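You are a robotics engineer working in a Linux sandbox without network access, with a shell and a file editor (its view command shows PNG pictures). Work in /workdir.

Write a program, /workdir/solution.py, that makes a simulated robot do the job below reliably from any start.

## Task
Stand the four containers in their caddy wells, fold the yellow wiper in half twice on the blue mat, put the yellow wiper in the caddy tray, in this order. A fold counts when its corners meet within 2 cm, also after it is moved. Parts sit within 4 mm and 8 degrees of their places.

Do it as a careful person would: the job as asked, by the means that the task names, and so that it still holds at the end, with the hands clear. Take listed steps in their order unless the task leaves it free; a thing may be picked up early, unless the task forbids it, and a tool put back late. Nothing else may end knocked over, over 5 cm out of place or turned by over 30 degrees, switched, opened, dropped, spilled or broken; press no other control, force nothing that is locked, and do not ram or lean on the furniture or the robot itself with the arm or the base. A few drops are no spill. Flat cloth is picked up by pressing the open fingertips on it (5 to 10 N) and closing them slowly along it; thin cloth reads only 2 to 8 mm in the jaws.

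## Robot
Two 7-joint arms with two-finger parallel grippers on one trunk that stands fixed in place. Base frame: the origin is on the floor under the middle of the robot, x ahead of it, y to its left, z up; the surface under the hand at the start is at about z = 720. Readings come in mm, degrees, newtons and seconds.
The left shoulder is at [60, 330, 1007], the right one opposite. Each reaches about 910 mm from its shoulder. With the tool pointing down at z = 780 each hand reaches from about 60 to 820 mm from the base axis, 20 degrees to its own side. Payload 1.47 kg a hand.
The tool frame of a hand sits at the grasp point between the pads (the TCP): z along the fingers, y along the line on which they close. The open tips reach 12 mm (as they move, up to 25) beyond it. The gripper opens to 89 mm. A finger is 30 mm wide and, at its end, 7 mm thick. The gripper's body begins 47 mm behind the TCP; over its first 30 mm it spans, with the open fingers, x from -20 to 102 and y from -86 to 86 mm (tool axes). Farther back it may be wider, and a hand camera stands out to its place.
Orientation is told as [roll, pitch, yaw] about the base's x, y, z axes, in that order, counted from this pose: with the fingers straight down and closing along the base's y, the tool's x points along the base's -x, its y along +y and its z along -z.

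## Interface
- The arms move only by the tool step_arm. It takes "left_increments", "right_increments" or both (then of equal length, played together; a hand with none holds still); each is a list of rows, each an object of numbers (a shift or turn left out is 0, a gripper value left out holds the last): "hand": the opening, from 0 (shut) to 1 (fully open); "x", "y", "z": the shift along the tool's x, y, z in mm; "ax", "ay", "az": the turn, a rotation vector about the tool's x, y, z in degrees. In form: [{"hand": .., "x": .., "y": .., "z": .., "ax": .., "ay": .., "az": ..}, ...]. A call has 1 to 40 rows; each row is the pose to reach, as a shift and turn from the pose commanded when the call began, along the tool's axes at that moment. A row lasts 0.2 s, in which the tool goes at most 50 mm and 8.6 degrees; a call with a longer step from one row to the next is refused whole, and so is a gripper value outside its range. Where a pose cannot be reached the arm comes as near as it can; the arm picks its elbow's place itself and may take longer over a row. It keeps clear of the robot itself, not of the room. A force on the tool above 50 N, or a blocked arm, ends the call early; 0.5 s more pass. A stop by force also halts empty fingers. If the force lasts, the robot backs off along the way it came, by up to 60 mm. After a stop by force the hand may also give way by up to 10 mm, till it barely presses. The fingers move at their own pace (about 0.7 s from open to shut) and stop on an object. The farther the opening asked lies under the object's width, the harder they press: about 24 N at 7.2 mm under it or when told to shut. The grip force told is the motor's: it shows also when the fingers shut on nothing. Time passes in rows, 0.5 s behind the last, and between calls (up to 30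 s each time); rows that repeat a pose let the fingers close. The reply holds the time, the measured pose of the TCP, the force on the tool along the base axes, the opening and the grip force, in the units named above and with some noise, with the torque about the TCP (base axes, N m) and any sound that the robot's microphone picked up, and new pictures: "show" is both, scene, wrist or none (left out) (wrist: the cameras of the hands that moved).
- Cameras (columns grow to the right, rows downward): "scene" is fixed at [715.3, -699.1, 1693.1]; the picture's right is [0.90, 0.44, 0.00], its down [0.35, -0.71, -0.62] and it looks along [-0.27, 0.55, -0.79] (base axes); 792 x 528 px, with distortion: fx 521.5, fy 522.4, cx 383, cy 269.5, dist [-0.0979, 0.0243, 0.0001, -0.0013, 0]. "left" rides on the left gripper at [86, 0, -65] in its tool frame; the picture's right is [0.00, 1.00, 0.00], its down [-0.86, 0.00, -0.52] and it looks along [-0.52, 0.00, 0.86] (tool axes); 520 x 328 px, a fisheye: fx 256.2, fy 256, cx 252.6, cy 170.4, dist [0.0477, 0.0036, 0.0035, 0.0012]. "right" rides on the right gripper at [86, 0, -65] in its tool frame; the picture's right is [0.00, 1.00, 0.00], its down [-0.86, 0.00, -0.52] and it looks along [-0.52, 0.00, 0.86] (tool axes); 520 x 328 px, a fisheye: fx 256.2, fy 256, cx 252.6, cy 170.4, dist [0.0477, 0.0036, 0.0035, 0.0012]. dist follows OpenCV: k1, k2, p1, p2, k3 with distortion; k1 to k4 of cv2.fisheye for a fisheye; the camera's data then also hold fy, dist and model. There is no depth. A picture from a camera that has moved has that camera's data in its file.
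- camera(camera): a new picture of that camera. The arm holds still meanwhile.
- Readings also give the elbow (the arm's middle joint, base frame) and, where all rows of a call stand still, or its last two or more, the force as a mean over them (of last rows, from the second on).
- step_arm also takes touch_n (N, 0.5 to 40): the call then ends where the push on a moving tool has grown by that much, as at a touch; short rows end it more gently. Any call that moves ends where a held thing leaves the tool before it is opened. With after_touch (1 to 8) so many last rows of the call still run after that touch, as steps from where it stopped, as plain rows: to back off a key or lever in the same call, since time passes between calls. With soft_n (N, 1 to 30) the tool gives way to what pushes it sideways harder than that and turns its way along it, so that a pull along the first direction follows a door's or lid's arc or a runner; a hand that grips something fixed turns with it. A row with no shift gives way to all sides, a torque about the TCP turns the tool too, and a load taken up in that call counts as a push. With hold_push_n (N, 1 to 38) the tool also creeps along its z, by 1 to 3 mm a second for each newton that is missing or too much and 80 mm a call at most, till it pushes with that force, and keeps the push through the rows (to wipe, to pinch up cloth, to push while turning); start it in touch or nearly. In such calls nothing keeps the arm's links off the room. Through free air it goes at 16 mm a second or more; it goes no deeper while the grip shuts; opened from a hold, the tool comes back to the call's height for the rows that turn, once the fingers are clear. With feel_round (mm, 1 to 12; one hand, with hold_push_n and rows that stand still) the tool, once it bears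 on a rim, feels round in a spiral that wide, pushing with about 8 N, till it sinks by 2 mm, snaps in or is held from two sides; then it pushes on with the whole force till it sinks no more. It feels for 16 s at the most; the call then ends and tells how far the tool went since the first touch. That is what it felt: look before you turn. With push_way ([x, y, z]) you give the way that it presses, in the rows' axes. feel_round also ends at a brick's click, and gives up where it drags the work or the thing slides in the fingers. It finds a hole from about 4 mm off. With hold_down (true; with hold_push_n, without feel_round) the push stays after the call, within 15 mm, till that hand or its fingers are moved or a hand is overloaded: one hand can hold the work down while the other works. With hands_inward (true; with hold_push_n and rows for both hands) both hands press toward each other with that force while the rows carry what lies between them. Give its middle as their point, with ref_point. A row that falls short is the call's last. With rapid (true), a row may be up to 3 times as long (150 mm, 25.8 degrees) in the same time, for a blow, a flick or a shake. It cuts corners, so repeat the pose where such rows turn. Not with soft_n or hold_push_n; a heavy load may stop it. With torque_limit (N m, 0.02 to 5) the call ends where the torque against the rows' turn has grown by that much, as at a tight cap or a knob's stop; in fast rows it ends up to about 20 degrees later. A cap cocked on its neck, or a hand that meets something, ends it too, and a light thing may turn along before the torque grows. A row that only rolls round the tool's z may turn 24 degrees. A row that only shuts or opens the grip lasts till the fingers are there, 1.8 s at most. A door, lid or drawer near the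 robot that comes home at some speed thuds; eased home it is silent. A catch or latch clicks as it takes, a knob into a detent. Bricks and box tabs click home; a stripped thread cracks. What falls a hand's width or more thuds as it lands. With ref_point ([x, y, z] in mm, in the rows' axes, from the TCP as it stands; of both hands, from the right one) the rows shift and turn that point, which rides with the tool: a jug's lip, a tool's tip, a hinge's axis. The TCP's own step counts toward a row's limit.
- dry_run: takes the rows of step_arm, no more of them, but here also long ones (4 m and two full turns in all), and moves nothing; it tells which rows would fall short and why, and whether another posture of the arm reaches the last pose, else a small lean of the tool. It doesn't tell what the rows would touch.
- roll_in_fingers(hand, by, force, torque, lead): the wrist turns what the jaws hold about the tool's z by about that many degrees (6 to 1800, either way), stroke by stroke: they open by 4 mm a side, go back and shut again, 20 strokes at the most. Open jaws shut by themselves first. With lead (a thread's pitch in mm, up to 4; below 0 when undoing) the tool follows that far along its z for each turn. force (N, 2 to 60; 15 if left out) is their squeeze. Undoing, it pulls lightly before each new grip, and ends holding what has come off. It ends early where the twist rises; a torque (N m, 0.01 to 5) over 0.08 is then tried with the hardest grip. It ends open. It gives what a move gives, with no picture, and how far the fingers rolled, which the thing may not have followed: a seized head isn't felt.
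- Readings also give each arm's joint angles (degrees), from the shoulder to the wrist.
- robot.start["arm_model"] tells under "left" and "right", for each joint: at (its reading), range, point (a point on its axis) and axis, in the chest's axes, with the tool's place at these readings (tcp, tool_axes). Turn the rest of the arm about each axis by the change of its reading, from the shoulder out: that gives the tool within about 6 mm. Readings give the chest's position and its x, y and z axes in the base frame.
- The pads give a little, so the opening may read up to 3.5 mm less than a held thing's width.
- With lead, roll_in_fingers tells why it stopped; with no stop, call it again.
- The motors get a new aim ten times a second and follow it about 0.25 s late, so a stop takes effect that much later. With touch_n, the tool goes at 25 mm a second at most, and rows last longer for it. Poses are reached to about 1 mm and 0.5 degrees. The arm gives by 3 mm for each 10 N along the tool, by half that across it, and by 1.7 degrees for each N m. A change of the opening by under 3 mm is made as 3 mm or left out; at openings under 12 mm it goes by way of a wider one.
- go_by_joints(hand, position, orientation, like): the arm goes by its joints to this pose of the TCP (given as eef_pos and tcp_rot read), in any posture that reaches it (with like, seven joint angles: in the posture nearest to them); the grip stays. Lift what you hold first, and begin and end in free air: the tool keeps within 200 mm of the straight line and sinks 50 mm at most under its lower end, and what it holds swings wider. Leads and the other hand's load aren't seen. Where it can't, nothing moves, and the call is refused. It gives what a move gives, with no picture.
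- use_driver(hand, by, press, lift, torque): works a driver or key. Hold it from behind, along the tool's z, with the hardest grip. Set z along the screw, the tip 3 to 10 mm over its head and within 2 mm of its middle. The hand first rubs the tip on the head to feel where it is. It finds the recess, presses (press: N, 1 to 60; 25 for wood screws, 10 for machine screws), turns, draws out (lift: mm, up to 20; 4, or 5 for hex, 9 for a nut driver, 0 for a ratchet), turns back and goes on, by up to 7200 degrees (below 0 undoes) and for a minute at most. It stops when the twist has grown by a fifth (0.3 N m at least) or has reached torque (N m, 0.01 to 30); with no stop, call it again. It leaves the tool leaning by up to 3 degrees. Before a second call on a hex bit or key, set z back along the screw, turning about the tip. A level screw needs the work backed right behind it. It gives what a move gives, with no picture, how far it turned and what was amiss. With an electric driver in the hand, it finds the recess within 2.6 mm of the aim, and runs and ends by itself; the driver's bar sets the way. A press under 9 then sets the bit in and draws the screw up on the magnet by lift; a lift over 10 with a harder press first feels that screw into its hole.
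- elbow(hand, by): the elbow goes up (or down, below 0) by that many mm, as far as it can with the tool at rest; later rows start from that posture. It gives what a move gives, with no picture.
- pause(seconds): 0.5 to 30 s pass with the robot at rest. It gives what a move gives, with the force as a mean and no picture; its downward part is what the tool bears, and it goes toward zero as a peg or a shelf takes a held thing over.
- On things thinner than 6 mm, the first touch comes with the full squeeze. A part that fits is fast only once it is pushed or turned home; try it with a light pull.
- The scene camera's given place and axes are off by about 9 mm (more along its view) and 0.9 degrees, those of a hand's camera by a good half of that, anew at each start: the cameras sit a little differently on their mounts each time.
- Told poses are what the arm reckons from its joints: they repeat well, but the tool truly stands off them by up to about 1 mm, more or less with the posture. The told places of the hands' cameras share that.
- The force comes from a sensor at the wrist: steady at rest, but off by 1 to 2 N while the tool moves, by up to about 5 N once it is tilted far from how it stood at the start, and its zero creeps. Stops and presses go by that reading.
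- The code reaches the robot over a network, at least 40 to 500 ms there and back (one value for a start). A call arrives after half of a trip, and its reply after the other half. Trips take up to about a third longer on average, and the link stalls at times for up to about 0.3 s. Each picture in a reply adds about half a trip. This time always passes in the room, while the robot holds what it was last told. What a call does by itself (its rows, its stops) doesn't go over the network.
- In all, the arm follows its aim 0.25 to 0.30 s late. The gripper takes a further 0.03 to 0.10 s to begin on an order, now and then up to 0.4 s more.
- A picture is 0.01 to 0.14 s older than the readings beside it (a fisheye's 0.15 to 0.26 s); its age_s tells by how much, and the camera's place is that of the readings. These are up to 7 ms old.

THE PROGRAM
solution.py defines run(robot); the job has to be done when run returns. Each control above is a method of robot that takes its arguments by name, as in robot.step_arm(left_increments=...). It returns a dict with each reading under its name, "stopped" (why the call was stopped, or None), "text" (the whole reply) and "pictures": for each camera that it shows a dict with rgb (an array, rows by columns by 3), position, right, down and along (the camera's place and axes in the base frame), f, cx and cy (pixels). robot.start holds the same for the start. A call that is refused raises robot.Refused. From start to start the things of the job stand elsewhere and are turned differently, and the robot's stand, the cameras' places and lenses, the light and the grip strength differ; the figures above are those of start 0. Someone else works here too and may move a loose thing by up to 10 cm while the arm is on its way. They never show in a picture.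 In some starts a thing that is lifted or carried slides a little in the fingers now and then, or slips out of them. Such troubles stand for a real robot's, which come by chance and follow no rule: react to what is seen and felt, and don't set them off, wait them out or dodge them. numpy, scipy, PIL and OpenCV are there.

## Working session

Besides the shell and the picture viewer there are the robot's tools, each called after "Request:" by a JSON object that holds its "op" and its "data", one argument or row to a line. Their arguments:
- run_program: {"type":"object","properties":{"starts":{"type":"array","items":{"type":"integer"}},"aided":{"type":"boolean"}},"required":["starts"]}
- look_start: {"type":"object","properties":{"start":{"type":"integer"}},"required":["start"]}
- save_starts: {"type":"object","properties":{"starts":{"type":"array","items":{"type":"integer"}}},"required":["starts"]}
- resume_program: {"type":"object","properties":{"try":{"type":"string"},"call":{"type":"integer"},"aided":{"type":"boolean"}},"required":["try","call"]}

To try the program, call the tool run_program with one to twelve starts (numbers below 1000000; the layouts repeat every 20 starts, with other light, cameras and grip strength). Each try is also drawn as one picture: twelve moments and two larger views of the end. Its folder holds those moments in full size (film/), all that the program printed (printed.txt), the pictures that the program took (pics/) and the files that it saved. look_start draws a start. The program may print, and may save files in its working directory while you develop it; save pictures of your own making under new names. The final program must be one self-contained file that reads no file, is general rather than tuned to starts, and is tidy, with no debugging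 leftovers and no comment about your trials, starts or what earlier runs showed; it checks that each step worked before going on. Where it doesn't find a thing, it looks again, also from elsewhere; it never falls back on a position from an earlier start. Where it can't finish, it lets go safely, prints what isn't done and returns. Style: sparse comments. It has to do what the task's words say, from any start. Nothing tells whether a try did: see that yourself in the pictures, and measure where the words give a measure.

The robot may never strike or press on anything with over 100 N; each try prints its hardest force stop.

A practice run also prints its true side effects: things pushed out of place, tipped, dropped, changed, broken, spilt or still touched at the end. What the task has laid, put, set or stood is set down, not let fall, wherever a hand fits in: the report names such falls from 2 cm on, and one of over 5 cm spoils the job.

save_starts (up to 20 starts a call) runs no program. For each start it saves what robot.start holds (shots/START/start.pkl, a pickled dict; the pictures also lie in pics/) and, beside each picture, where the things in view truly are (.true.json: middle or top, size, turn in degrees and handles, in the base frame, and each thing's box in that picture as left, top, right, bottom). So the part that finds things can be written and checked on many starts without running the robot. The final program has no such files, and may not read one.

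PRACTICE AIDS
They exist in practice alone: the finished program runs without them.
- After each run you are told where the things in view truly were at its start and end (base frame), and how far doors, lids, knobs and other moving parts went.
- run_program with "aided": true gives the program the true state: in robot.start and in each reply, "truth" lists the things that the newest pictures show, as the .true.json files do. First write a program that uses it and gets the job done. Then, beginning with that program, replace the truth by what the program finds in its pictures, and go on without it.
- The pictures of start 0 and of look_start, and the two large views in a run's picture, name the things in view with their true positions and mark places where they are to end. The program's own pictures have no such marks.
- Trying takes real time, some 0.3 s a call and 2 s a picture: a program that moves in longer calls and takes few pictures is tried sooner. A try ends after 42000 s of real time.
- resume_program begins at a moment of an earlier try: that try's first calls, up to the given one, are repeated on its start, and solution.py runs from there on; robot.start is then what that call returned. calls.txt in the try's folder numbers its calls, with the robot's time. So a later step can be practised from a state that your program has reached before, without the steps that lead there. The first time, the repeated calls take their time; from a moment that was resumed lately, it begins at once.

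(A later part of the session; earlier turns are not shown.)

Request:
{"op": "run_program", "data": {
  "starts": [20,21,22,23,24,25,27,28,31,33,37,38],
  "aided": true
}}

```text
start 20: the program ran to its end; ended at 876 s after 491 calls; force stops 0; side effects: none; picture: runs/137_start20/film.png
truly, at the start (base frame, mm): rinse bottle middle [641.0, 405.0, 790.0], turned -30.0 degrees; swab canister middle [596.0, 254.0, 773.0], turned 19.0 degrees; duster can middle [476.0, 356.0, 782.0], turned 165.0 degrees; lens fluid vial middle [564.0, 187.0, 764.0], turned -22.0 degrees; yellow wiper middle [467.0, 45.0, 735.0], its own corners [[489.0, 86.0, 721.0], [565.0, 67.0, 740.0], [402.0, -49.0, 721.0], [407.0, 104.0, 721.0]], 30% lying open; blue mat top [480.0, 20.0, 720.0], turned -90.0 degrees; caddy tray top [420.0, -290.0, 724.0], turned -90.0 degrees; wipe-down caddy middle [456.0, -290.0, 737.0], turned -90.0 degrees; laser line leaflet middle [791.0, 0.0, 853.0], turned 90.0 degrees
truly, at the end (base frame, mm): rinse bottle middle [560.0, -209.0, 794.0], turned -45.0 degrees; swab canister middle [553.0, -488.0, 736.0], turned -4.0 degrees; duster can middle [560.0, -326.0, 786.0], turned 14.0 degrees; lens fluid vial middle [560.0, -269.0, 768.0], turned -37.0 degrees; yellow wiper middle [467.0, 45.0, 735.0], its own corners [[489.0, 86.0, 721.0], [565.0, 67.0, 740.0], [402.0, -49.0, 721.0], [407.0, 104.0, 721.0]], 30% lying open; blue mat top [480.0, 20.0, 720.0], turned -90.0 degrees; caddy tray top [420.0, -290.0, 724.0], turned -90.0 degrees; wipe-down caddy middle [456.0, -290.0, 737.0], turned -90.0 degrees
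Not done: the swab canister does not stand in its well; the wiper does not lie folded in the tray.

start 21: the program ran to its end; ended at 1107 s after 571 calls; force stops 0; side effects: wk wiper is still touched; picture: runs/137_start21/film.png
truly, at the start (base frame, mm): rinse bottle middle [343.0, 126.0, 790.0], turned -60.0 degrees; swab canister middle [566.0, 89.0, 773.0], turned -132.0 degrees; duster can middle [453.0, 232.0, 782.0], turned -147.0 degrees; lens fluid vial middle [318.0, 339.0, 764.0], turned -117.0 degrees; yellow wiper middle [400.0, -111.0, 734.0], its own corners [[453.0, -55.0, 721.0], [497.0, -142.0, 741.0], [294.0, -183.0, 721.0], [370.0, -31.0, 721.0]], 31% lying open; blue mat top [430.0, -80.0, 720.0], turned -90.0 degrees; caddy tray top [370.0, -390.0, 724.0], turned -90.0 degrees; wipe-down caddy middle [406.0, -390.0, 737.0], turned -90.0 degrees; laser line leaflet middle [741.0, -100.0, 853.0], turned 90.0 degrees
truly, at the end (base frame, mm): rinse bottle middle [509.0, -307.0, 794.0], turned -60.0 degrees; swab canister middle [510.0, -487.0, 777.0], turned -132.0 degrees; duster can middle [509.0, -426.0, 786.0], turned -147.0 degrees; lens fluid vial middle [510.0, -369.0, 768.0], turned 63.0 degrees; yellow wiper middle [470.0, 158.0, 726.0], its own corners [[431.0, -39.0, 726.0], [305.0, 204.0, 731.0], [531.0, 311.0, 735.0], [661.0, 145.0, 723.0]], 80% lying open; blue mat top [430.0, -80.0, 720.0], turned -90.0 degrees; caddy tray top [370.0, -390.0, 724.0], turned -90.0 degrees; beam shield middle [870.0, 205.0, 775.0], turned 180.0 degrees; laser tube middle [918.0, 301.0, 745.0], turned -90.0 degrees; beam shield middle [920.0, 205.0, 775.0], turned 180.0 degrees; wipe-down caddy middle [406.0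, -390.0, 737.0], turned -90.0 degrees
Taking the wiper anew, since a pleat does not come out.
Taking the wiper anew, since the wiper cannot be taken where it lies.

start 22: the program ran to its end; ended at 1144 s after 575 calls; force stops 0; side effects: none; picture: runs/137_start22/film.png
truly, at the start (base frame, mm): rinse bottle middle [534.0, 233.0, 790.0], turned 167.0 degrees; swab canister middle [510.0, 351.0, 773.0], turned 172.0 degrees; duster can middle [476.0, 4.0, 782.0], turned 101.0 degrees; lens fluid vial middle [697.0, 252.0, 764.0], turned -51.0 degrees; yellow wiper middle [505.0, -146.0, 736.0], its own corners [[585.0, -83.0, 721.0], [602.0, -179.0, 734.0], [393.0, -183.0, 721.0], [498.0, -63.0, 721.0]], 31% lying open; blue mat top [530.0, -130.0, 720.0], turned -90.0 degrees; caddy tray top [470.0, -440.0, 724.0], turned -90.0 degrees; wipe-down caddy middle [506.0, -440.0, 737.0], turned -90.0 degrees; beam shield middle [970.0, 155.0, 775.0], turned 180.0 degrees; laser line leaflet middle [841.0, -150.0, 853.0], turned 90.0 degrees
truly, at the end (base frame, mm): rinse bottle middle [610.0, -358.0, 794.0], turned 168.0 degrees; swab canister middle [611.0, -537.0, 777.0], turned 172.0 degrees; duster can middle [611.0, -476.0, 786.0], turned 101.0 degrees; lens fluid vial middle [611.0, -421.0, 768.0], turned 129.0 degrees; yellow wiper middle [485.0, 33.0, 726.0], its own corners [[421.0, 119.0, 724.0], [440.0, 114.0, 721.0], [397.0, 56.0, 721.0], [371.0, 43.0, 725.0]], 32% lying open; blue mat top [530.0, -130.0, 720.0], turned -90.0 degrees; caddy tray top [470.0, -440.0, 724.0], turned -90.0 degrees

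start 23: the program ran to its end; ended at 1083 s after 543 calls; force stops 0; side effects: wk wiper is still touched; picture: runs/137_start23/film.png
truly, at the start (base frame, mm): rinse bottle middle [569.0, 283.0, 790.0], turned 109.0 degrees; swab canister middle [333.0, 131.0, 773.0], turned -21.0 degrees; duster can middle [370.0, 259.0, 782.0], turned 65.0 degrees; lens fluid vial middle [484.0, 249.0, 764.0], turned -131.0 degrees; yellow wiper middle [445.0, -79.0, 733.0], its own corners [[469.0, -35.0, 721.0], [539.0, -48.0, 736.0], [379.0, -173.0, 722.0], [384.0, -20.0, 721.0]], 29% lying open; blue mat top [480.0, -80.0, 720.0], turned -90.0 degrees; caddy tray top [420.0, -390.0, 724.0], turned -90.0 degrees; wipe-down caddy middle [456.0, -390.0, 737.0], turned -90.0 degrees; laser line leaflet middle [791.0, -100.0, 853.0], turned 90.0 degrees
truly, at the end (base frame, mm): rinse bottle middle [559.0, -307.0, 794.0], turned 109.0 degrees; swab canister middle [559.0, -484.0, 777.0], turned -24.0 degrees; duster can middle [559.0, -426.0, 786.0], turned 60.0 degrees; lens fluid vial middle [559.0, -369.0, 768.0], turned 102.0 degrees; yellow wiper middle [536.0, 232.0, 732.0], its own corners [[583.0, 323.0, 740.0], [653.0, 98.0, 742.0], [534.0, 284.0, 740.0], [363.0, 297.0, 730.0]], 32% lying open; blue mat top [480.0, -80.0, 720.0], turned -90.0 degrees; caddy tray top [419.0, -389.0, 724.0], turned -90.0 degrees; beam shield middle [920.0, 205.0, 775.0], turned 180.0 degrees; laser tube middle [968.0, 301.0, 745.0], turned -90.0 degrees; beam shield middle [970.0, 205.0, 775.0], turned 180.0 degrees; wipe-down caddy middle [455.0, -389.0, 737.0], turned -90.0 degrees
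Taking the wiper anew, since the wiper cannot be taken where it lies.
Taking the wiper anew, since the wiper cannot be taken where it lies.

start 24: the program ran to its end; ended at 1153 s after 575 calls; force stops 0; side effects: wk wiper is still touched; picture: runs/137_start24/film.png
truly, at the start (base frame, mm): rinse bottle middle [343.0, 574.0, 790.0], turned -36.0 degrees; swab canister middle [376.0, 434.0, 773.0], turned 156.0 degrees; duster can middle [426.0, 246.0, 782.0], turned -12.0 degrees; lens fluid vial middle [636.0, 189.0, 764.0], turned 6.0 degrees; yellow wiper middle [407.0, 59.0, 734.0], its own corners [[439.0, 111.0, 721.0], [511.0, 81.0, 739.0], [327.0, -43.0, 721.0], [357.0, 141.0, 721.0]], 33% lying open; blue mat top [480.0, 70.0, 720.0], turned -90.0 degrees; caddy tray top [420.0, -240.0, 724.0], turned -90.0 degrees; wipe-down caddy middle [456.0, -240.0, 737.0], turned -90.0 degrees; laser line leaflet middle [791.0, 50.0, 853.0], turned 90.0 degrees
truly, at the end (base frame, mm): rinse bottle middle [560.0, -158.0, 794.0], turned -36.0 degrees; swab canister middle [559.0, -336.0, 777.0], turned 157.0 degrees; duster can middle [560.0, -277.0, 786.0], turned -12.0 degrees; lens fluid vial middle [559.0, -221.0, 768.0], turned 6.0 degrees; yellow wiper middle [554.0, 129.0, 728.0], its own corners [[575.0, 253.0, 724.0], [576.0, -8.0, 750.0], [579.0, -13.0, 737.0], [570.0, 251.0, 723.0]], 31% lying open; blue mat top [480.0, 70.0, 720.0], turned -90.0 degrees; caddy tray top [420.0, -240.0, 724.0], turned -90.0 degrees; laser line leaflet middle [791.0, 50.0, 853.0], turned 90.0 degrees; wipe-down caddy middle [456.0, -240.0, 737.0], turned -90.0 degrees

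start 25: the program ran to its end; ended at 1122 s after 578 calls; force stops 0; side effects: wk wiper is still touched; picture: runs/137_start25/film.png
truly, at the start (base frame, mm): rinse bottle middle [411.0, 227.0, 790.0], turned -65.0 degrees; swab canister middle [332.0, 317.0, 773.0], turned 1.0 degrees; duster can middle [348.0, 412.0, 782.0], turned 9.0 degrees; lens fluid vial middle [419.0, 354.0, 764.0], turned 172.0 degrees; yellow wiper middle [429.0, -39.0, 734.0], its own corners [[459.0, 0.0, 721.0], [528.0, -42.0, 733.0], [341.0, -135.0, 721.0], [395.0, 35.0, 721.0]], 30% lying open; blue mat top [480.0, -30.0, 720.0], turned -90.0 degrees; caddy tray top [420.0, -340.0, 724.0], turned -90.0 degrees; wipe-down caddy middle [456.0, -340.0, 737.0], turned -90.0 degrees; laser line leaflet middle [791.0, -50.0, 853.0], turned 90.0 degrees
truly, at the end (base frame, mm): rinse bottle middle [560.0, -259.0, 794.0], turned -65.0 degrees; swab canister middle [560.0, -436.0, 777.0], turned 2.0 degrees; duster can middle [560.0, -378.0, 786.0], turned 71.0 degrees; lens fluid vial middle [560.0, -321.0, 768.0], turned -10.0 degrees; yellow wiper middle [556.0, 15.0, 730.0], its own corners [[507.0, -78.0, 721.0], [558.0, 117.0, 754.0], [630.0, 162.0, 721.0], [462.0, -56.0, 723.0]], 33% lying open; blue mat top [480.0, -30.0, 720.0], turned -90.0 degrees; caddy tray top [420.0, -340.0, 724.0], turned -90.0 degrees; laser line leaflet middle [791.0, -50.0, 853.0], turned 90.0 degrees; wipe-down caddy middle [456.0, -341.0, 737.0], turned -90.0 degrees

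start 27: the program ran to its end; ended at 1107 s after 563 calls; force stops 0; side effects: wk wiper is still touched; picture: runs/137_start27/film.png
truly, at the start (base frame, mm): rinse bottle middle [607.0, 231.0, 790.0], turned -11.0 degrees; swab canister middle [372.0, 426.0, 773.0], turned -63.0 degrees; duster can middle [385.0, 156.0, 782.0], turned -163.0 degrees; lens fluid vial middle [570.0, 149.0, 764.0], turned 13.0 degrees; yellow wiper middle [453.0, -56.0, 735.0], its own corners [[494.0, -26.0, 721.0], [547.0, -91.0, 743.0], [344.0, -120.0, 721.0], [435.0, 29.0, 721.0]], 31% lying open; blue mat top [480.0, -30.0, 720.0], turned -90.0 degrees; caddy tray top [420.0, -340.0, 724.0], turned -90.0 degrees; wipe-down caddy middle [456.0, -340.0, 737.0], turned -90.0 degrees; laser line leaflet middle [791.0, -50.0, 853.0], turned 90.0 degrees; slide mount middle [941.0, -330.0, 756.0], turned 180.0 degrees
truly, at the end (base frame, mm): rinse bottle middle [560.0, -259.0, 794.0], turned -9.0 degrees; swab canister middle [559.0, -436.0, 777.0], turned -63.0 degrees; duster can middle [560.0, -376.0, 786.0], turned -163.0 degrees; lens fluid vial middle [560.0, -320.0, 768.0], turned 6.0 degrees; yellow wiper middle [527.0, -41.0, 729.0], its own corners [[459.0, -123.0, 726.0], [480.0, 98.0, 728.0], [418.0, 25.0, 721.0], [514.0, -70.0, 724.0]], 36% lying open; blue mat top [480.0, -30.0, 720.0], turned -90.0 degrees; caddy tray top [420.0, -340.0, 724.0], turned -90.0 degrees; laser line leaflet middle [791.0, -50.0, 853.0], turned 90.0 degrees; wipe-down caddy middle [456.0, -340.0, 737.0], turned -90.0 degrees; slide mount middle [941.0, -330.0, 756.0], turned 180.0 degrees
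Taking the wiper anew, since a pleat does not come out.
Taking the wiper anew, since the wiper cannot be taken where it lies.
Taking the wiper anew, since a pleat does not come out.

start 28: the program ran to its end; ended at 970 s after 459 calls; force stops 0; side effects: none; picture: runs/137_start28/film.png
truly, at the start (base frame, mm): rinse bottle middle [385.0, 395.0, 790.0], turned 132.0 degrees; swab canister middle [558.0, 196.0, 773.0], turned -23.0 degrees; duster can middle [613.0, 354.0, 782.0], turned -7.0 degrees; lens fluid vial middle [450.0, 501.0, 764.0], turned -173.0 degrees; yellow wiper middle [450.0, 49.0, 735.0], its own corners [[500.0, 98.0, 721.0], [548.0, 21.0, 739.0], [340.0, -13.0, 721.0], [441.0, 128.0, 721.0]], 30% lying open; blue mat top [430.0, 20.0, 720.0], turned -90.0 degrees; caddy tray top [370.0, -290.0, 724.0], turned -90.0 degrees; wipe-down caddy middle [406.0, -290.0, 737.0], turned -90.0 degrees; laser line leaflet middle [741.0, 0.0, 853.0], turned 90.0 degrees
truly, at the end (base frame, mm): rinse bottle middle [510.0, -208.0, 794.0], turned 133.0 degrees; swab canister middle [511.0, -385.0, 777.0], turned -23.0 degrees; duster can middle [511.0, -326.0, 786.0], turned -27.0 degrees; lens fluid vial middle [510.0, -270.0, 768.0], turned 7.0 degrees; yellow wiper middle [393.0, 94.0, 725.0], its own corners [[310.0, 154.0, 722.0], [329.0, 164.0, 735.0], [328.0, 166.0, 721.0], [328.0, 164.0, 723.0]], 26% lying open; blue mat top [430.0, 20.0, 720.0], turned -90.0 degrees; caddy tray top [370.0, -290.0, 724.0], turned -90.0 degrees; wipe-down caddy middle [406.0, -290.0, 737.0], turned -90.0 degrees; laser line leaflet middle [741.0, 0.0, 853.0], turned 90.0 degrees
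Taking the wiper anew, since the wiper cannot be taken where it lies.

start 31: the program ran to its end; ended at 1109 s after 592 calls; force stops 0; side effects: wk wiper is still touched; picture: runs/137_start31/film.png
truly, at the start (base frame, mm): rinse bottle middle [325.0, 71.0, 790.0], turned 104.0 degrees; swab canister middle [535.0, 246.0, 773.0], turned 48.0 degrees; duster can middle [408.0, 229.0, 782.0], turned 72.0 degrees; lens fluid vial middle [556.0, 65.0, 764.0], turned -154.0 degrees; yellow wiper middle [420.0, -60.0, 735.0], its own corners [[440.0, -10.0, 721.0], [520.0, -27.0, 735.0], [356.0, -165.0, 721.0], [357.0, 6.0, 721.0]], 31% lying open; blue mat top [430.0, -80.0, 720.0], turned -90.0 degrees; caddy tray top [370.0, -390.0, 724.0], turned -90.0 degrees; wipe-down caddy middle [406.0, -390.0, 737.0], turned -90.0 degrees; laser line leaflet middle [741.0, -100.0, 853.0], turned 90.0 degrees
truly, at the end (base frame, mm): rinse bottle middle [509.0, -310.0, 794.0], turned 104.0 degrees; swab canister middle [510.0, -487.0, 777.0], turned 47.0 degrees; duster can middle [509.0, -428.0, 786.0], turned 72.0 degrees; lens fluid vial middle [509.0, -370.0, 768.0], turned -154.0 degrees; yellow wiper middle [477.0, 348.0, 736.0], its own corners [[447.0, 342.0, 730.0], [406.0, 390.0, 740.0], [384.0, 283.0, 727.0], [422.0, 352.0, 747.0]], 17% lying open; blue mat top [430.0, -80.0, 720.0], turned -90.0 degrees; caddy tray top [369.0, -390.0, 724.0], turned -90.0 degrees; wipe-down caddy middle [405.0, -391.0, 737.0], turned -90.0 degrees; beam shield middle [870.0, 205.0, 775.0], turned 180.0 degrees; laser tube middle [918.0, 301.0, 745.0], turned -90.0 degrees; beam shield middle [920.0, 205.0, 775.0], turned 180.0 degrees
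Taking the wiper anew, since a pleat does not come out.

start 33: the program ran to its end; ended at 1085 s after 507 calls; force stops 0; side effects: wk wiper is still touched; picture: runs/137_start33/film.png
truly, at the start (base frame, mm): rinse bottle middle [541.0, 324.0, 790.0], turned 76.0 degrees; swab canister middle [665.0, 438.0, 773.0], turned 163.0 degrees; duster can middle [573.0, 107.0, 782.0], turned 47.0 degrees; lens fluid vial middle [525.0, 190.0, 764.0], turned 122.0 degrees; yellow wiper middle [642.0, -35.0, 736.0], its own corners [[656.0, 39.0, 721.0], [734.0, -16.0, 743.0], [582.0, -142.0, 721.0], [589.0, 25.0, 721.0]], 29% lying open; blue mat top [630.0, -30.0, 720.0], turned -90.0 degrees; caddy tray top [570.0, -340.0, 724.0], turned -90.0 degrees; wipe-down caddy middle [606.0, -340.0, 737.0], turned -90.0 degrees
truly, at the end (base frame, mm): rinse bottle middle [710.0, -259.0, 794.0], turned 77.0 degrees; swab canister middle [710.0, -437.0, 777.0], turned 163.0 degrees; duster can middle [710.0, -377.0, 786.0], turned 48.0 degrees; lens fluid vial middle [710.0, -320.0, 768.0], turned 122.0 degrees; yellow wiper middle [668.0, 225.0, 733.0], its own corners [[515.0, 318.0, 727.0], [700.0, 317.0, 722.0], [702.0, 51.0, 721.0], [691.0, 309.0, 723.0]], 30% lying open; blue mat top [630.0, -30.0, 720.0], turned -90.0 degrees; caddy tray top [570.0, -340.0, 724.0], turned -90.0 degrees; beam shield middle [1070.0, 255.0, 775.0], turned 180.0 degrees; wipe-down caddy middle [606.0, -340.0, 737.0], turned -90.0 degrees; laser tube middle [1118.0, 351.0, 745.0], turned -90.0 degrees; beam shield middle [1120.0, 255.0, 775.0], turned 180.0 degrees; laser line leaflet middle [941.0, -50.0, 853.0], turned 90.0 degrees
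Taking the wiper anew, since a move ended early (out of reach).
Taking the wiper anew, since the wiper cannot be taken where it lies.
Taking the wiper anew, since a move ended early (stopped in row 10 (left hand): the held thing left the tool; the commanded pose is now the measured one).
Taking the wiper anew, since the wiper cannot be taken where it lies.
Taking the wiper anew, since the wiper cannot be taken where it lies.

start 37: the program ran to its end; ended at 1010 s after 500 calls; force stops 0; side effects: none; picture: runs/137_start37/film.png
truly, at the start (base frame, mm): rinse bottle middle [724.0, 423.0, 790.0], turned -171.0 degrees; swab canister middle [587.0, 311.0, 773.0], turned -24.0 degrees; duster can middle [563.0, 140.0, 782.0], turned -151.0 degrees; lens fluid vial middle [467.0, 288.0, 764.0], turned -84.0 degrees; yellow wiper middle [460.0, -71.0, 735.0], its own corners [[490.0, -8.0, 721.0], [555.0, -80.0, 732.0], [378.0, -155.0, 721.0], [401.0, 9.0, 721.0]], 33% lying open; blue mat top [530.0, -30.0, 720.0], turned -90.0 degrees; caddy tray top [470.0, -340.0, 724.0], turned -90.0 degrees; wipe-down caddy middle [506.0, -340.0, 737.0], turned -90.0 degrees; laser line leaflet middle [841.0, -50.0, 853.0], turned 90.0 degrees
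truly, at the end (base frame, mm): rinse bottle middle [611.0, -258.0, 794.0], turned -136.0 degrees; swab canister middle [609.0, -436.0, 777.0], turned -24.0 degrees; duster can middle [611.0, -376.0, 786.0], turned -151.0 degrees; lens fluid vial middle [610.0, -321.0, 768.0], turned -84.0 degrees; yellow wiper middle [503.0, 50.0, 726.0], its own corners [[351.0, 52.0, 721.0], [634.0, 0.0, 738.0], [630.0, 164.0, 721.0], [345.0, 101.0, 724.0]], 50% lying open; blue mat top [530.0, -30.0, 720.0], turned -90.0 degrees; caddy tray top [470.0, -340.0, 724.0], turned -90.0 degrees; wipe-down caddy middle [506.0, -340.0, 737.0], turned -90.0 degrees
Trying again, since the first fold is uneven.

start 38: the program ran to its end; ended at 1088 s after 547 calls; force stops 0; side effects: none; picture: runs/137_start38/film.png
truly, at the start (base frame, mm): rinse bottle middle [529.0, 176.0, 790.0], turned 44.0 degrees; swab canister middle [480.0, 388.0, 773.0], turned -3.0 degrees; duster can middle [272.0, 334.0, 782.0], turned -44.0 degrees; lens fluid vial middle [305.0, 150.0, 764.0], turned 95.0 degrees; yellow wiper middle [376.0, -117.0, 736.0], its own corners [[411.0, -73.0, 721.0], [469.0, -144.0, 736.0], [277.0, -194.0, 721.0], [353.0, -42.0, 721.0]], 29% lying open; blue mat top [430.0, -80.0, 720.0], turned -90.0 degrees; caddy tray top [370.0, -390.0, 724.0], turned -90.0 degrees; laser line leaflet middle [741.0, -100.0, 853.0], turned 90.0 degrees; wipe-down caddy middle [406.0, -390.0, 737.0], turned -90.0 degrees; slide mount middle [891.0, -380.0, 756.0], turned 180.0 degrees
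truly, at the end (base frame, mm): rinse bottle middle [510.0, -308.0, 794.0], turned 45.0 degrees; swab canister middle [509.0, -487.0, 777.0], turned -3.0 degrees; duster can middle [509.0, -427.0, 786.0], turned -36.0 degrees; lens fluid vial middle [509.0, -371.0, 768.0], turned 95.0 degrees; yellow wiper middle [467.0, 308.0, 734.0], its own corners [[459.0, 294.0, 751.0], [429.0, 254.0, 721.0], [495.0, 277.0, 743.0], [327.0, 303.0, 721.0]], 29% lying open; blue mat top [430.0, -80.0, 720.0], turned -90.0 degrees; caddy tray top [370.0, -390.0, 724.0], turned -90.0 degrees; wipe-down caddy middle [406.0, -390.0, 737.0], turned -90.0 degrees
Taking the wiper anew, since the wiper cannot be taken where it lies.
Taking the wiper anew, since a pleat does not come out.
Taking the wiper anew, since a pleat does not come out.
Taking the wiper anew, since the wiper cannot be taken where it lies.
```

```bash
cd /workdir; python3 dev/sum.py 137 | cut -c1-700
```

```text
== 20: !(the swab canister slipped ) <stopped in row 1 (right hand): the held thing left the tool; the commanded pose is now the measured on> !(the duster can slipped ) <stopped in row 17 (right hand): the held thing left the tool; the commanded pose is now the measured o> !(a move ended early (stopped in row 17 (right hand): the held) !(the swab canister cannot be taken where it lies ) !(the swab canister cannot be taken where it lies ) !(the swab canister is not in the fingers ) <stopped in row 5 (right hand): the held thing left the tool; the commanded pose is now the measured on> !(a move ended early (stopped in row 5 (right hand): the held ) !(the duster can slipped ) !(the swab caniste
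 RESULT False 875.60
== 21: seated 4 t179 near224
 | r q0.0 c2:52 w2.4 | l q1.3 c0:1 w2.4 g277 | r q1.2 c1:2 w2.4 g250 | l q1.3 c2:2 w2.4 g249 | m288/268/228 w2.4,3.6 | m293/292/291 FLAT t398
 w2.4,2.4 strip flaw 3.7 [[-151,-4,1],[-144,-1,13],[150,2,7],[145,3,1]] 4.50 w6.0,3.9 pinched v47 [[-112,72,1],[-100,75,13],[119,74,7],[114,76,1]]
  P [148.5 149.5] stagger 8.50 heel 8.84 d 133.99 true ([[1,-2,1,-1],[3,-8,1,4],[5,15,1,3]],17)
  M v50 fan 12.78 curl 12.15 true ([[1,-2,1,-1],[3,-8,1,4],[5,15,1,3]],17)
  M v52 fan 14.47 curl 11.27 true ([[1,-1,1,-1],[3,-8,2,4],[4,14,1,3]],17)
  M v54 fan 14.60 curl 11.40 true ([[1,-1,1,-1],[3,-8,2,4],[4,14,1,3]],17) REDO 512.90
 | l q0.0 c1:78 w3.6 | r q1.0 c3:122 w2.7 g197 | l q0.8 c1:71 w6.0 g249 | l q0.1 c1:53 w7.5 w4.5 g238 | r q0.0 c3:110 w3.6 g247 | l q0.2 c1:37 w3.3 g245 | r q0.7 c3:3 w1.5 w0.0 w5.7 g203 | !(a pleat does not come out 877.90) | r q0.0 c0:95 w8.1 w6.3 w3.9 | !(the wiper cannot be taken where it lies 951.20) | l q0.0 c1:84 w3.3 | r q1.2 c3:1 w2.4 g273 | l q1.3 c2:0 w2.7 g237 | RESULT timeup
== 22: seated 4 t232 near325
 | r q0.0 c3:39 w2.3 | l q1.2 c0:3 w2.3 g231 | m290/289/286 FLAT t318
 w2.3,2.3 strip flaw 2.2 [[149,0,1],[147,-1,5],[-147,1,3],[-149,0,1]] 7 w5.6,4.3 pinched v51 [[117,74,1],[114,74,4],[-114,77,3],[-115,76,1]]
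  P [149.5 147. ] stagger 5.50 heel 3.81 d 134.91 true ([[1,-1,0,1],[0,-2,0,2],[3,1,7,4]],7)
  M v54 fan 4.64 curl 4.21 true ([[1,-1,0,1],[0,-2,0,2],[3,1,7,4]],7)
  P [150. 147.] stagger 5.50 heel 3.81 d 134.85 true ([[1,-1,0,1],[0,-2,0,2],[3,1,7,4]],7) w4.3
  P [147. 145.] stagger 5.50 heel 4.27 d 109.08 true ([[2,0,-2,1],[0,-2,-2,4],[7,5,11,8]],7)
  M v58 fan 5.77 curl 3.47 true ([[2,0,-2,1],[0,-2,-2,4],[7,5,11,8]],7) PASSED 1 REDO 448.90
 | r q0.0 c3:84 w7.6 w12.5 w12.9 | l q1.3 c1:2 w2.6 g276 | r q0.9 c3:3 w2.0 g269 | l q1.3 c3:3 w2.3 g265 | m287/269/261 w2.3,6.3 | m291/292/292 FLAT t682
 w2.3,2.3 strip flaw 3.1 [[149,0,1],[-149,1,1],[-147,2,6],[147,-3,3]] 4.50 w4.0,4.0 pinched v69 [[111,80,1],[-117,74,1],[-116,74,6],[110,77,3]]
  P [154.  148.5] stagger 5.50 heel 3.72 d 133.05 true ([[-2,1,4,-3],[-6,18,-5,-7],[5,1,10,4]],26)
  M v72 fan 25.60 curl 9.54 true ([[-2,1,4,-3],[-6,18,-5,-7],[5,1,10,4]],26) REDO 772.30
 | l q0.0 c1:72 w5.9 w7.6 w6.9 | r q1.3 c0:3 w2.3 g265 | l q0.5 c2:58 w8.2 w7.3 w5.0 g251 | m284/255/151 w6.9,5.3 | m285/292/292 FLAT t1031
 w2.3,2.3 strip flaw 3.8 [[-146,2,8],[143,-2,14],[150,0,4],[-147,0,4]] 7 <stopped in row 7 (left hand): the held thing left the tool; the commanded pose is now the measured one> w11.9,4.3 <stopped in row 1 (right hand): the held thing left the tool; the commanded pose is now the measured on> w7.6,2.6 w11.9,3.6 pinched v82 [[-115,71,8],[101,63,15],[115,64,4],[-113,71,4]]
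  P [179.  155.5] stagger 0 heel 108.01 d 137.97 true ([[14,-4,-10,0],[-36,-45,27,54],[4,1,1,5]],99) REDO 1144.00
 | RESULT timeup
== 23: <stopped in row 10 (right hand): the held thing left the tool; the commanded pose is now the measured o> !(a move ended early (stopped in row 10 (right hand): the held) !(the lens fluid vial is not where it was seen ) seated 4 t337 near273
 | l q0.0 c0:45 w6.4 w7.6 w6.7 | r q0.1 c2:5 w5.9 w5.9 g246 | l q1.2 c3:1 w2.0 g258 | r q0.9 c1:2 w2.5 g389 | l q1.3 c0:1 w2.5 g245 | m291/286/280 FLAT t616
 w2.5,2.5 strip flaw 4.3 [[147,2,1],[-150,-3,1],[-145,0,1],[148,1,11]] 4.50 w12.0,3.6 w12.9,4.5 w9.5,3.6 pinched v64 [[107,85,1],[-107,79,1],[-99,81,1],[108,83,10]]
  P [152.5 150. ] stagger 9.00 heel 9.77 d 131.76 true ([[0,1,-2,1],[-1,13,-10,-2],[3,1,1,1]],23)
  M v67 fan 29.27 curl 3.55 true ([[0,1,-2,1],[-1,13,-10,-2],[3,1,1,1]],23) REDO 745.10
 | l q0.0 c2:66 w8.4 w9.5 w8.4 | !(the wiper cannot be taken where it lies 810.90) | l q0.0 c1:49 w5.9 w7.6 w8.4 | !(the wiper cannot be taken where it lies 893.60) | l q0.0 c3:92 w6.4 w6.4 w3.6 | r q1.2 c1:2 w2.5 g256 | l q0.9 c0:2 w4.5 g245 | RESULT timeup
== 24: seated 4 t233 near274
 | l q0.0 c0:38 w6.4 w8.0 w4.8 | r q1.3 c2:2 w2.6 g272 | l q0.4 c1:7 w8.0 w2.6 g266 | l q1.3 c1:1 w2.6 g244 | m288/288/284 FLAT t472
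 w2.6,2.6 strip flaw 5.7 [[150,3,1],[145,-11,1],[-151,1,6],[-144,7,5]] 7 w7.7,7.0 pinched v54 [[117,66,1],[114,53,1],[-114,74,5],[-105,77,4]]
  P [153.5 150. ] stagger 6.00 heel 4.03 d 133.19 true ([[-3,-3,4,1],[1,6,5,-12],[1,2,8,5]],18)
  M v57 fan 17.84 curl 5.12 true ([[-3,-3,4,1],[1,6,5,-12],[1,2,8,5]],18) REDO 559.90
 | l q0.0 c3:74 w1.9 w4.8 w10.9 | r q1.3 c1:2 w2.6 g349 | l q1.3 c0:1 w2.9 g248 | m291/278/266 w3.8,8.3 | m290/292/292 FLAT t761
 w2.9,2.9 strip flaw 3.3 [[149,0,2],[-144,1,1],[-150,-2,1],[145,1,2]] 4.50 w7.7,6.1 pinched v65 [[117,76,2],[-107,77,2],[-114,75,1],[113,77,2]]
  P [151.5 149. ] stagger 7.50 heel 10.75 d 134.99 true ([[1,-2,2,-1],[0,-8,3,4],[2,5,4,2]],12)
  M v68 fan 14.95 curl 3.76 true ([[1,-2,2,-1],[0,-8,3,4],[2,5,4,2]],12)
  P [151.5 149.5] stagger 8.50 heel 10.61 d 135.01 true ([[1,-2,2,-1],[0,-8,3,4],[2,5,4,2]],12) w4.5
  P [147.  143.5] stagger 4.00 heel 7.48 d 118.97 true ([[1,-2,2,0],[-2,-3,2,2],[6,11,8,7]],7)
  M v72 fan 6.67 curl 5.73 true ([[1,-2,2,0],[-2,-3,2,2],[6,11,8,7]],7) PASSED 2 REDO 911.40
 | r q0.0 c3:84 w4.8 w6.4 w3.2 | l q1.3 c3:127 w2.6 g251 | r q1.2 c2:2 w3.2 g297 | l q0.3 c0:36 w5.1 w5.1 w6.1 g258 | RESULT timeup
== 25: !(the duster can slipped ) seated 4 t254 near274
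 | r q0.0 c3:89 w6.4 w3.5 | l q0.9 c1:1 w2.6 g300 | r q1.2 c2:1 w3.5 g252 | m290/287/283 FLAT t414
 w2.6,2.6 strip flaw 2.9 [[151,0,3],[144,2,1],[-152,-2,10],[-144,0,7]] 4.50 w7.0,3.5 pinched v57 [[119,75,3],[114,77,1],[-114,73,11],[-107,75,7]]
  P [149.5 146.5] stagger 4.50 heel 3.83 d 134.86 true ([[2,2,-2,-2],[-1,2,5,-5],[1,5,16,10]],17)
  M v60 fan 7.75 curl 11.99 true ([[2,2,-2,-2],[-1,2,5,-5],[1,5,16,10]],17)
  M v62 fan 8.67 curl 10.59 true ([[1,1,0,-2],[-1,1,5,-6],[1,5,13,9]],13)
  M v64 fan 13.46 curl 10.06 true ([[1,1,-1,-2],[-1,2,5,-6],[1,5,13,9]],14) REDO 542.60
 | l q0.0 c3:75 w2.6 | r q1.3 c1:2 w2.6 g320 | l q1.3 c0:2 w2.6 g244 | m291/278/267 w3.5,2.6 | m292/293/293 FLAT t715
 w2.6,2.6 strip flaw 4.4 [[150,2,5],[-146,1,2],[-150,-4,1],[146,1,1]] 7 w8.0,6.4 <stopped in row 1 (left hand): the held thing left the tool; the commanded pose is now the measured one> w10.2,4.5 <stopped in row 1 (right hand): the held thing left the tool; the commanded pose is now the measured on> w10.9,5.8 pinched v73 [[119,69,5],[-103,77,3],[-109,72,1],[118,70,1]]
  P [162.5 146.5] stagger 4.50 heel 7.54 d 135.00 true ([[-8,2,3,3],[-1,-30,11,19],[1,1,1,1]],49) REDO 829.10
 | l q0.0 c3:69 w3.8 | r q0.8 c3:3 w1.3 w3.5 g240 | l q0.4 c2:86 w1.9 w5.8 w7.0 g258 | l q0.6 c2:5 w3.2 g240 | r q1.2 c0:67 w4.8 w3.2 g276 | RESULT timeup
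== 27: seated 4 t248 near274
 | r q0.0 c2:66 w2.3 | l q1.3 c0:94 w2.7 g216 | r q1.3 c2:3 w6.7 w5.7 w5.7 g278 | r q0.8 c2:5 w2.7 g299 | l q0.5 c0:2 w3.1 g229 | r q0.6 c3:55 w3.1 g251 | l q0.9 c0:47 w2.3 g275 | !(a pleat does not come out 642.70) | l q0.0 c3:60 w6.7 w4.4 | !(the wiper cannot be taken where it lies 710.60) | l q0.0 c2:72 w3.6 | r q1.2 c3:2 w2.3 g281 | l q0.2 c1:46 w3.1 g348 | l q1.3 c0:30 w2.7 g215 | r q1.3 c1:33 w3.1 g252 | l q1.2 c2:1 w2.7 g213 | r q1.3 c3:2 w2.3 g245 | !(a pleat does not come out 1054.60) | r q0.0 c3:122 w2.7 | RESULT timeup
== 28: seated 4 t288 near224
 | l q0.0 c3:27 w7.6 w3.1 | r q1.3 c1:2 w2.9 g265 | l q1.3 c0:2 w2.4 g261 | m290/283/281 FLAT t464
 w2.4,2.4 strip flaw 1.9 [[150,0,1],[-149,0,1],[-147,0,3],[146,0,4]] 7 w6.0,3.6 pinched v56 [[115,74,1],[-111,74,1],[-110,75,3],[109,75,4]]
  P [151.5 147. ] stagger 4.50 heel 5.90 d 131.64 true ([[-1,3,3,-4],[7,4,1,-12],[1,1,2,1]],19)
  M v59 fan 7.56 curl 1.74 true ([[-1,3,3,-4],[7,4,1,-12],[1,1,2,1]],19)
  P [150.5 147. ] stagger 4.50 heel 5.18 d 131.61 true ([[-1,3,3,-4],[7,4,1,-12],[1,1,2,1]],19) w5.5
  P [145. 141.] stagger 3.50 heel 5.18 d 120.02 true ([[2,1,-4,0],[6,5,-5,-7],[6,8,9,5]],13)
  M v63 fan 13.98 curl 3.15 true ([[2,1,-4,0],[6,5,-5,-7],[6,8,9,5]],13) PASSED 1 REDO 610.80
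 | r q0.0 c2:81 w1.9 w1.9 w7.2 | !(the wiper cannot be taken where it lies 682.60) | l q0.0 c3:116 w2.4 | r q1.3 c1:3 w2.4 g268 | l q1.3 c2:2 w2.4 g246 | m290/264/243 w2.4,7.6 | m293/289/287 FLAT t879
 w2.4,2.4 strip flaw 1.7 [[-151,-2,1],[-145,2,6],[151,-1,6],[144,1,1]] 4.50 w4.3,3.6 pinched v75 [[-117,72,1],[-107,74,7],[120,73,5],[114,74,1]]
  P [155.5 147.5] stagger 5.50 heel 4.74 d 136.95 true ([[5,-2,0,-2],[15,-5,-6,-4],[2,15,1,3]],25)
  M v78 fan 22.16 curl 10.95 true ([[5,-2,0,-2],[15,-5,-6,-4],[2,15,1,3]],25) REDO 970.10
 | RESULT timeup
== 31: seated 4 t164 near224
 | l q0.0 c0:34 w7.7 w6.8 w8.8 | r q0.6 c2:2 w2.7 g225 | l q1.3 c1:0 w2.4 g239 | r q0.5 c2:75 w7.1 w9.2 w3.2 g231 | l q1.3 c0:2 w2.7 g317 | r q1.1 c1:3 w2.4 g249 | m284/273/162 w2.4,2.7 | m289/290/292 FLAT t508
 w2.4,2.4 strip flaw 4.0 [[144,-3,20],[-142,2,2],[-148,-2,1],[146,3,2]] 4.50 w4.4,4.4 pinched v49 [[113,67,20],[-102,79,3],[-112,76,1],[117,73,2]]
  P [149.5 147.5] stagger 2.50 heel 6.72 d 134.67 true ([[2,-4,2,1],[-2,-5,4,3],[1,7,3,2]],12)
  M v52 fan 9.51 curl 10.09 true ([[2,-4,2,1],[-2,-5,4,3],[1,7,3,2]],12)
  M v54 fan 15.55 curl 5.47 true ([[2,-3,1,0],[-1,-8,5,4],[1,6,3,2]],14)
  P [149.5 148. ] stagger 4.00 heel 4.72 d 133.76 true ([[2,-3,1,0],[-1,-8,5,4],[1,6,3,2]],14) w5.3
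  P [147.  142.5] stagger 2.50 heel 5.19 d 120.87 true ([[2,-5,2,1],[-1,-5,4,3],[5,12,8,6]],12)
  M v58 fan 9.64 curl 7.62 true ([[2,-5,2,1],[-1,-5,4,3],[5,12,8,6]],12) PASSED 1 REDO 655.30
 | r q0.0 c2:81 w9.5 w10.4 w8.3 | l q0.6 c0:58 w6.5 g193 | r q0.5 c2:81 w5.6 w6.8 g209 | l q0.5 c0:0 w3.2 g192 | r q0.5 c1:23 w5.6 w2.7 g225 | l q1.0 c3:1 w2.4 g246 | r q0.5 c0:100 w6.8 w4.8 w6.0 g232 | !(a pleat does not come out 1033.20) | l q0.0 c0:112 w7.7 w6.5 w4.4 | RESULT timeup
== 33: seated 4 t256 near424
 | l q0.0 c0:17 w5.7 w12.8 w12.0 !(a move ended early (out of reach) 301.30) | l q0.0 c1:28 w2.7 | !(the wiper cannot be taken where it lies 354.90) | l q0.0 c1:46 w4.4 <stopped in row 10 (left hand): the held thing left the tool; the commanded pose is now the measured on> !(a move ended early (stopped in row 10 (left hand): the held ) | l q0.0 c1:77 w8.8 w3.6 | !(the wiper cannot be taken where it lies 489.20) | l q0.0 c0:21 w3.1 | r q0.0 c2:44 w3.1 g247 | l q1.3 c0:3 w2.3 g275 | m290/286/243 w4.0,4.0 | m286/291/290 FLAT t690
 w2.3,2.3 strip flaw 4.1 [[151,1,7],[140,2,1],[-152,-3,1],[-140,1,7]] 4.50 w10.7,3.6 <stopped in row 1 (left hand): the held thing left the tool; the commanded pose is now the measured one> w10.7,4.4 w10.7,4.0 pinched v63 [[121,76,5],[114,75,1],[-111,75,1],[-102,77,5]]
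  P [152.5 149. ] stagger 10.50 heel 16.44 d 135.60 true ([[3,-4,3,-2],[-4,13,11,-20],[1,2,3,9]],34)
  M v66 fan 33.27 curl 5.30 true ([[3,-4,3,-2],[-4,13,11,-20],[1,2,3,9]],34) REDO 830.40
 | l q0.0 c1:54 w7.6 w4.8 w6.1 | !(the wiper cannot be taken where it lies 907.90) | l q0.0 c0:32 w6.3 w3.1 | r q1.3 c2:2 w2.3 g319 | l q0.7 c1:5 w0.0 w3.1 g237 | RESULT timeup
== 37: <stopped in row 5 (left hand): the held thing left the tool; the commanded pose is now the measured one> !(a move ended early (stopped in row 5 (left hand): the held t) seated 4 t283 near325
 | r q0.0 c0:11 w8.3 w6.8 w10.0 | l q0.6 c3:59 w5.3 w3.6 g261 | r q1.3 c1:1 w2.4 g265 | l q1.1 c0:4 w4.1 g237 | r q1.3 c3:1 w2.0 g244 | l q1.3 c2:2 w3.6 g246 | r q1.3 c1:3 w3.6 g240 | m288/247/283 w4.4,4.1 | m289/290/291 FLAT t699
 w2.4,2.4 strip flaw 4.4 [[-150,-4,4],[-145,2,1],[150,0,9],[145,2,1]] 4.50 w8.0,3.6 <stopped in row 1 (right hand): the held thing left the tool; the commanded pose is now the measured on> w5.3,3.6 pinched v70 [[-114,73,3],[-103,78,1],[117,72,9],[117,71,1]]
  P [150.5 148. ] stagger 4.50 heel 8.75 d 134.94 true ([[1,-2,0,1],[6,-8,-1,3],[10,4,1,5]],16)
  M v73 fan 17.09 curl 7.90 true ([[1,-2,0,1],[6,-8,-1,3],[10,4,1,5]],16) REDO 814.40
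 | l q0.0 c1:81 w5.3 w10.4 w11.2 | r q1.1 c0:1 w8.0 w8.3 g255 | m288/285/301 FLAT t956
 w3.2,2.4 strip flaw 20.4 [[-142,3,1],[124,-108,18],[155,53,1],[-137,52,4]] !(the first fold is uneven 1003.70) | RESULT timeup
== 38: seated 4 t182 near224
 | r q0.0 c0:31 w7.3 w3.3 | !(the wiper cannot be taken where it lies 242.30) | r q0.0 c1:64 w6.3 w3.6 | l q0.8 c3:4 w4.3 g252 | r q0.9 c1:99 w7.3 w7.3 g225 | r q1.2 c2:45 w3.3 g273 | l q1.3 c1:0 w2.3 g260 | r q1.3 c0:1 w2.3 g218 | l q1.1 c3:2 w2.3 g241 | !(a pleat does not come out 605.50) | l q0.0 c3:100 w6.3 w7.3 w9.6 | r q0.6 c1:9 w2.3 g250 | l q0.5 c0:9 w6.9 w5.6 w4.3 g211 | r q0.6 c1:13 w2.3 g208 | l q0.7 c0:47 w4.3 g231 | r q0.2 c1:8 w2.6 g242 | r q0.2 c1:4 w2.3 g242 | !(a pleat does not come out 1017.90) | l q0.0 c0:92 w3.3 | !(the wiper cannot be taken where it lies 1077.90) | RESULT timeup
```

```bash
cd /workdir; ls; wc -l src/*.py; cat mk.sh; cat dev/m2.py
```

```text
__pycache__
dev
mk.sh
pics
runs
shots
solution.py
src
start0
  281 src/p1_base.py
  384 src/p2_vision.py
  532 src/p3_bench.py
  609 src/p4_cloth.py
 1806 total
#!/bin/sh
cd /workdir; cat src/p*.py dev/dbg.py "$@" > solution.py; python3 -m py_compile solution.py
SPREAD_ROUNDS, FOLD_TRIES, FOLDS_WANTED, TIME_CAP, VARIANTS = 24, 14, 4, 1080, [4.5, 7]
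_run = run
def run(robot):
    try:
        _run(robot)
    except TimeUp:
        note("RESULT timeup")
    except Exception as t:
        import traceback; note("CRASH", traceback.format_exc()[-900:])
    note("wall", time.time() - _D["t0"])
```

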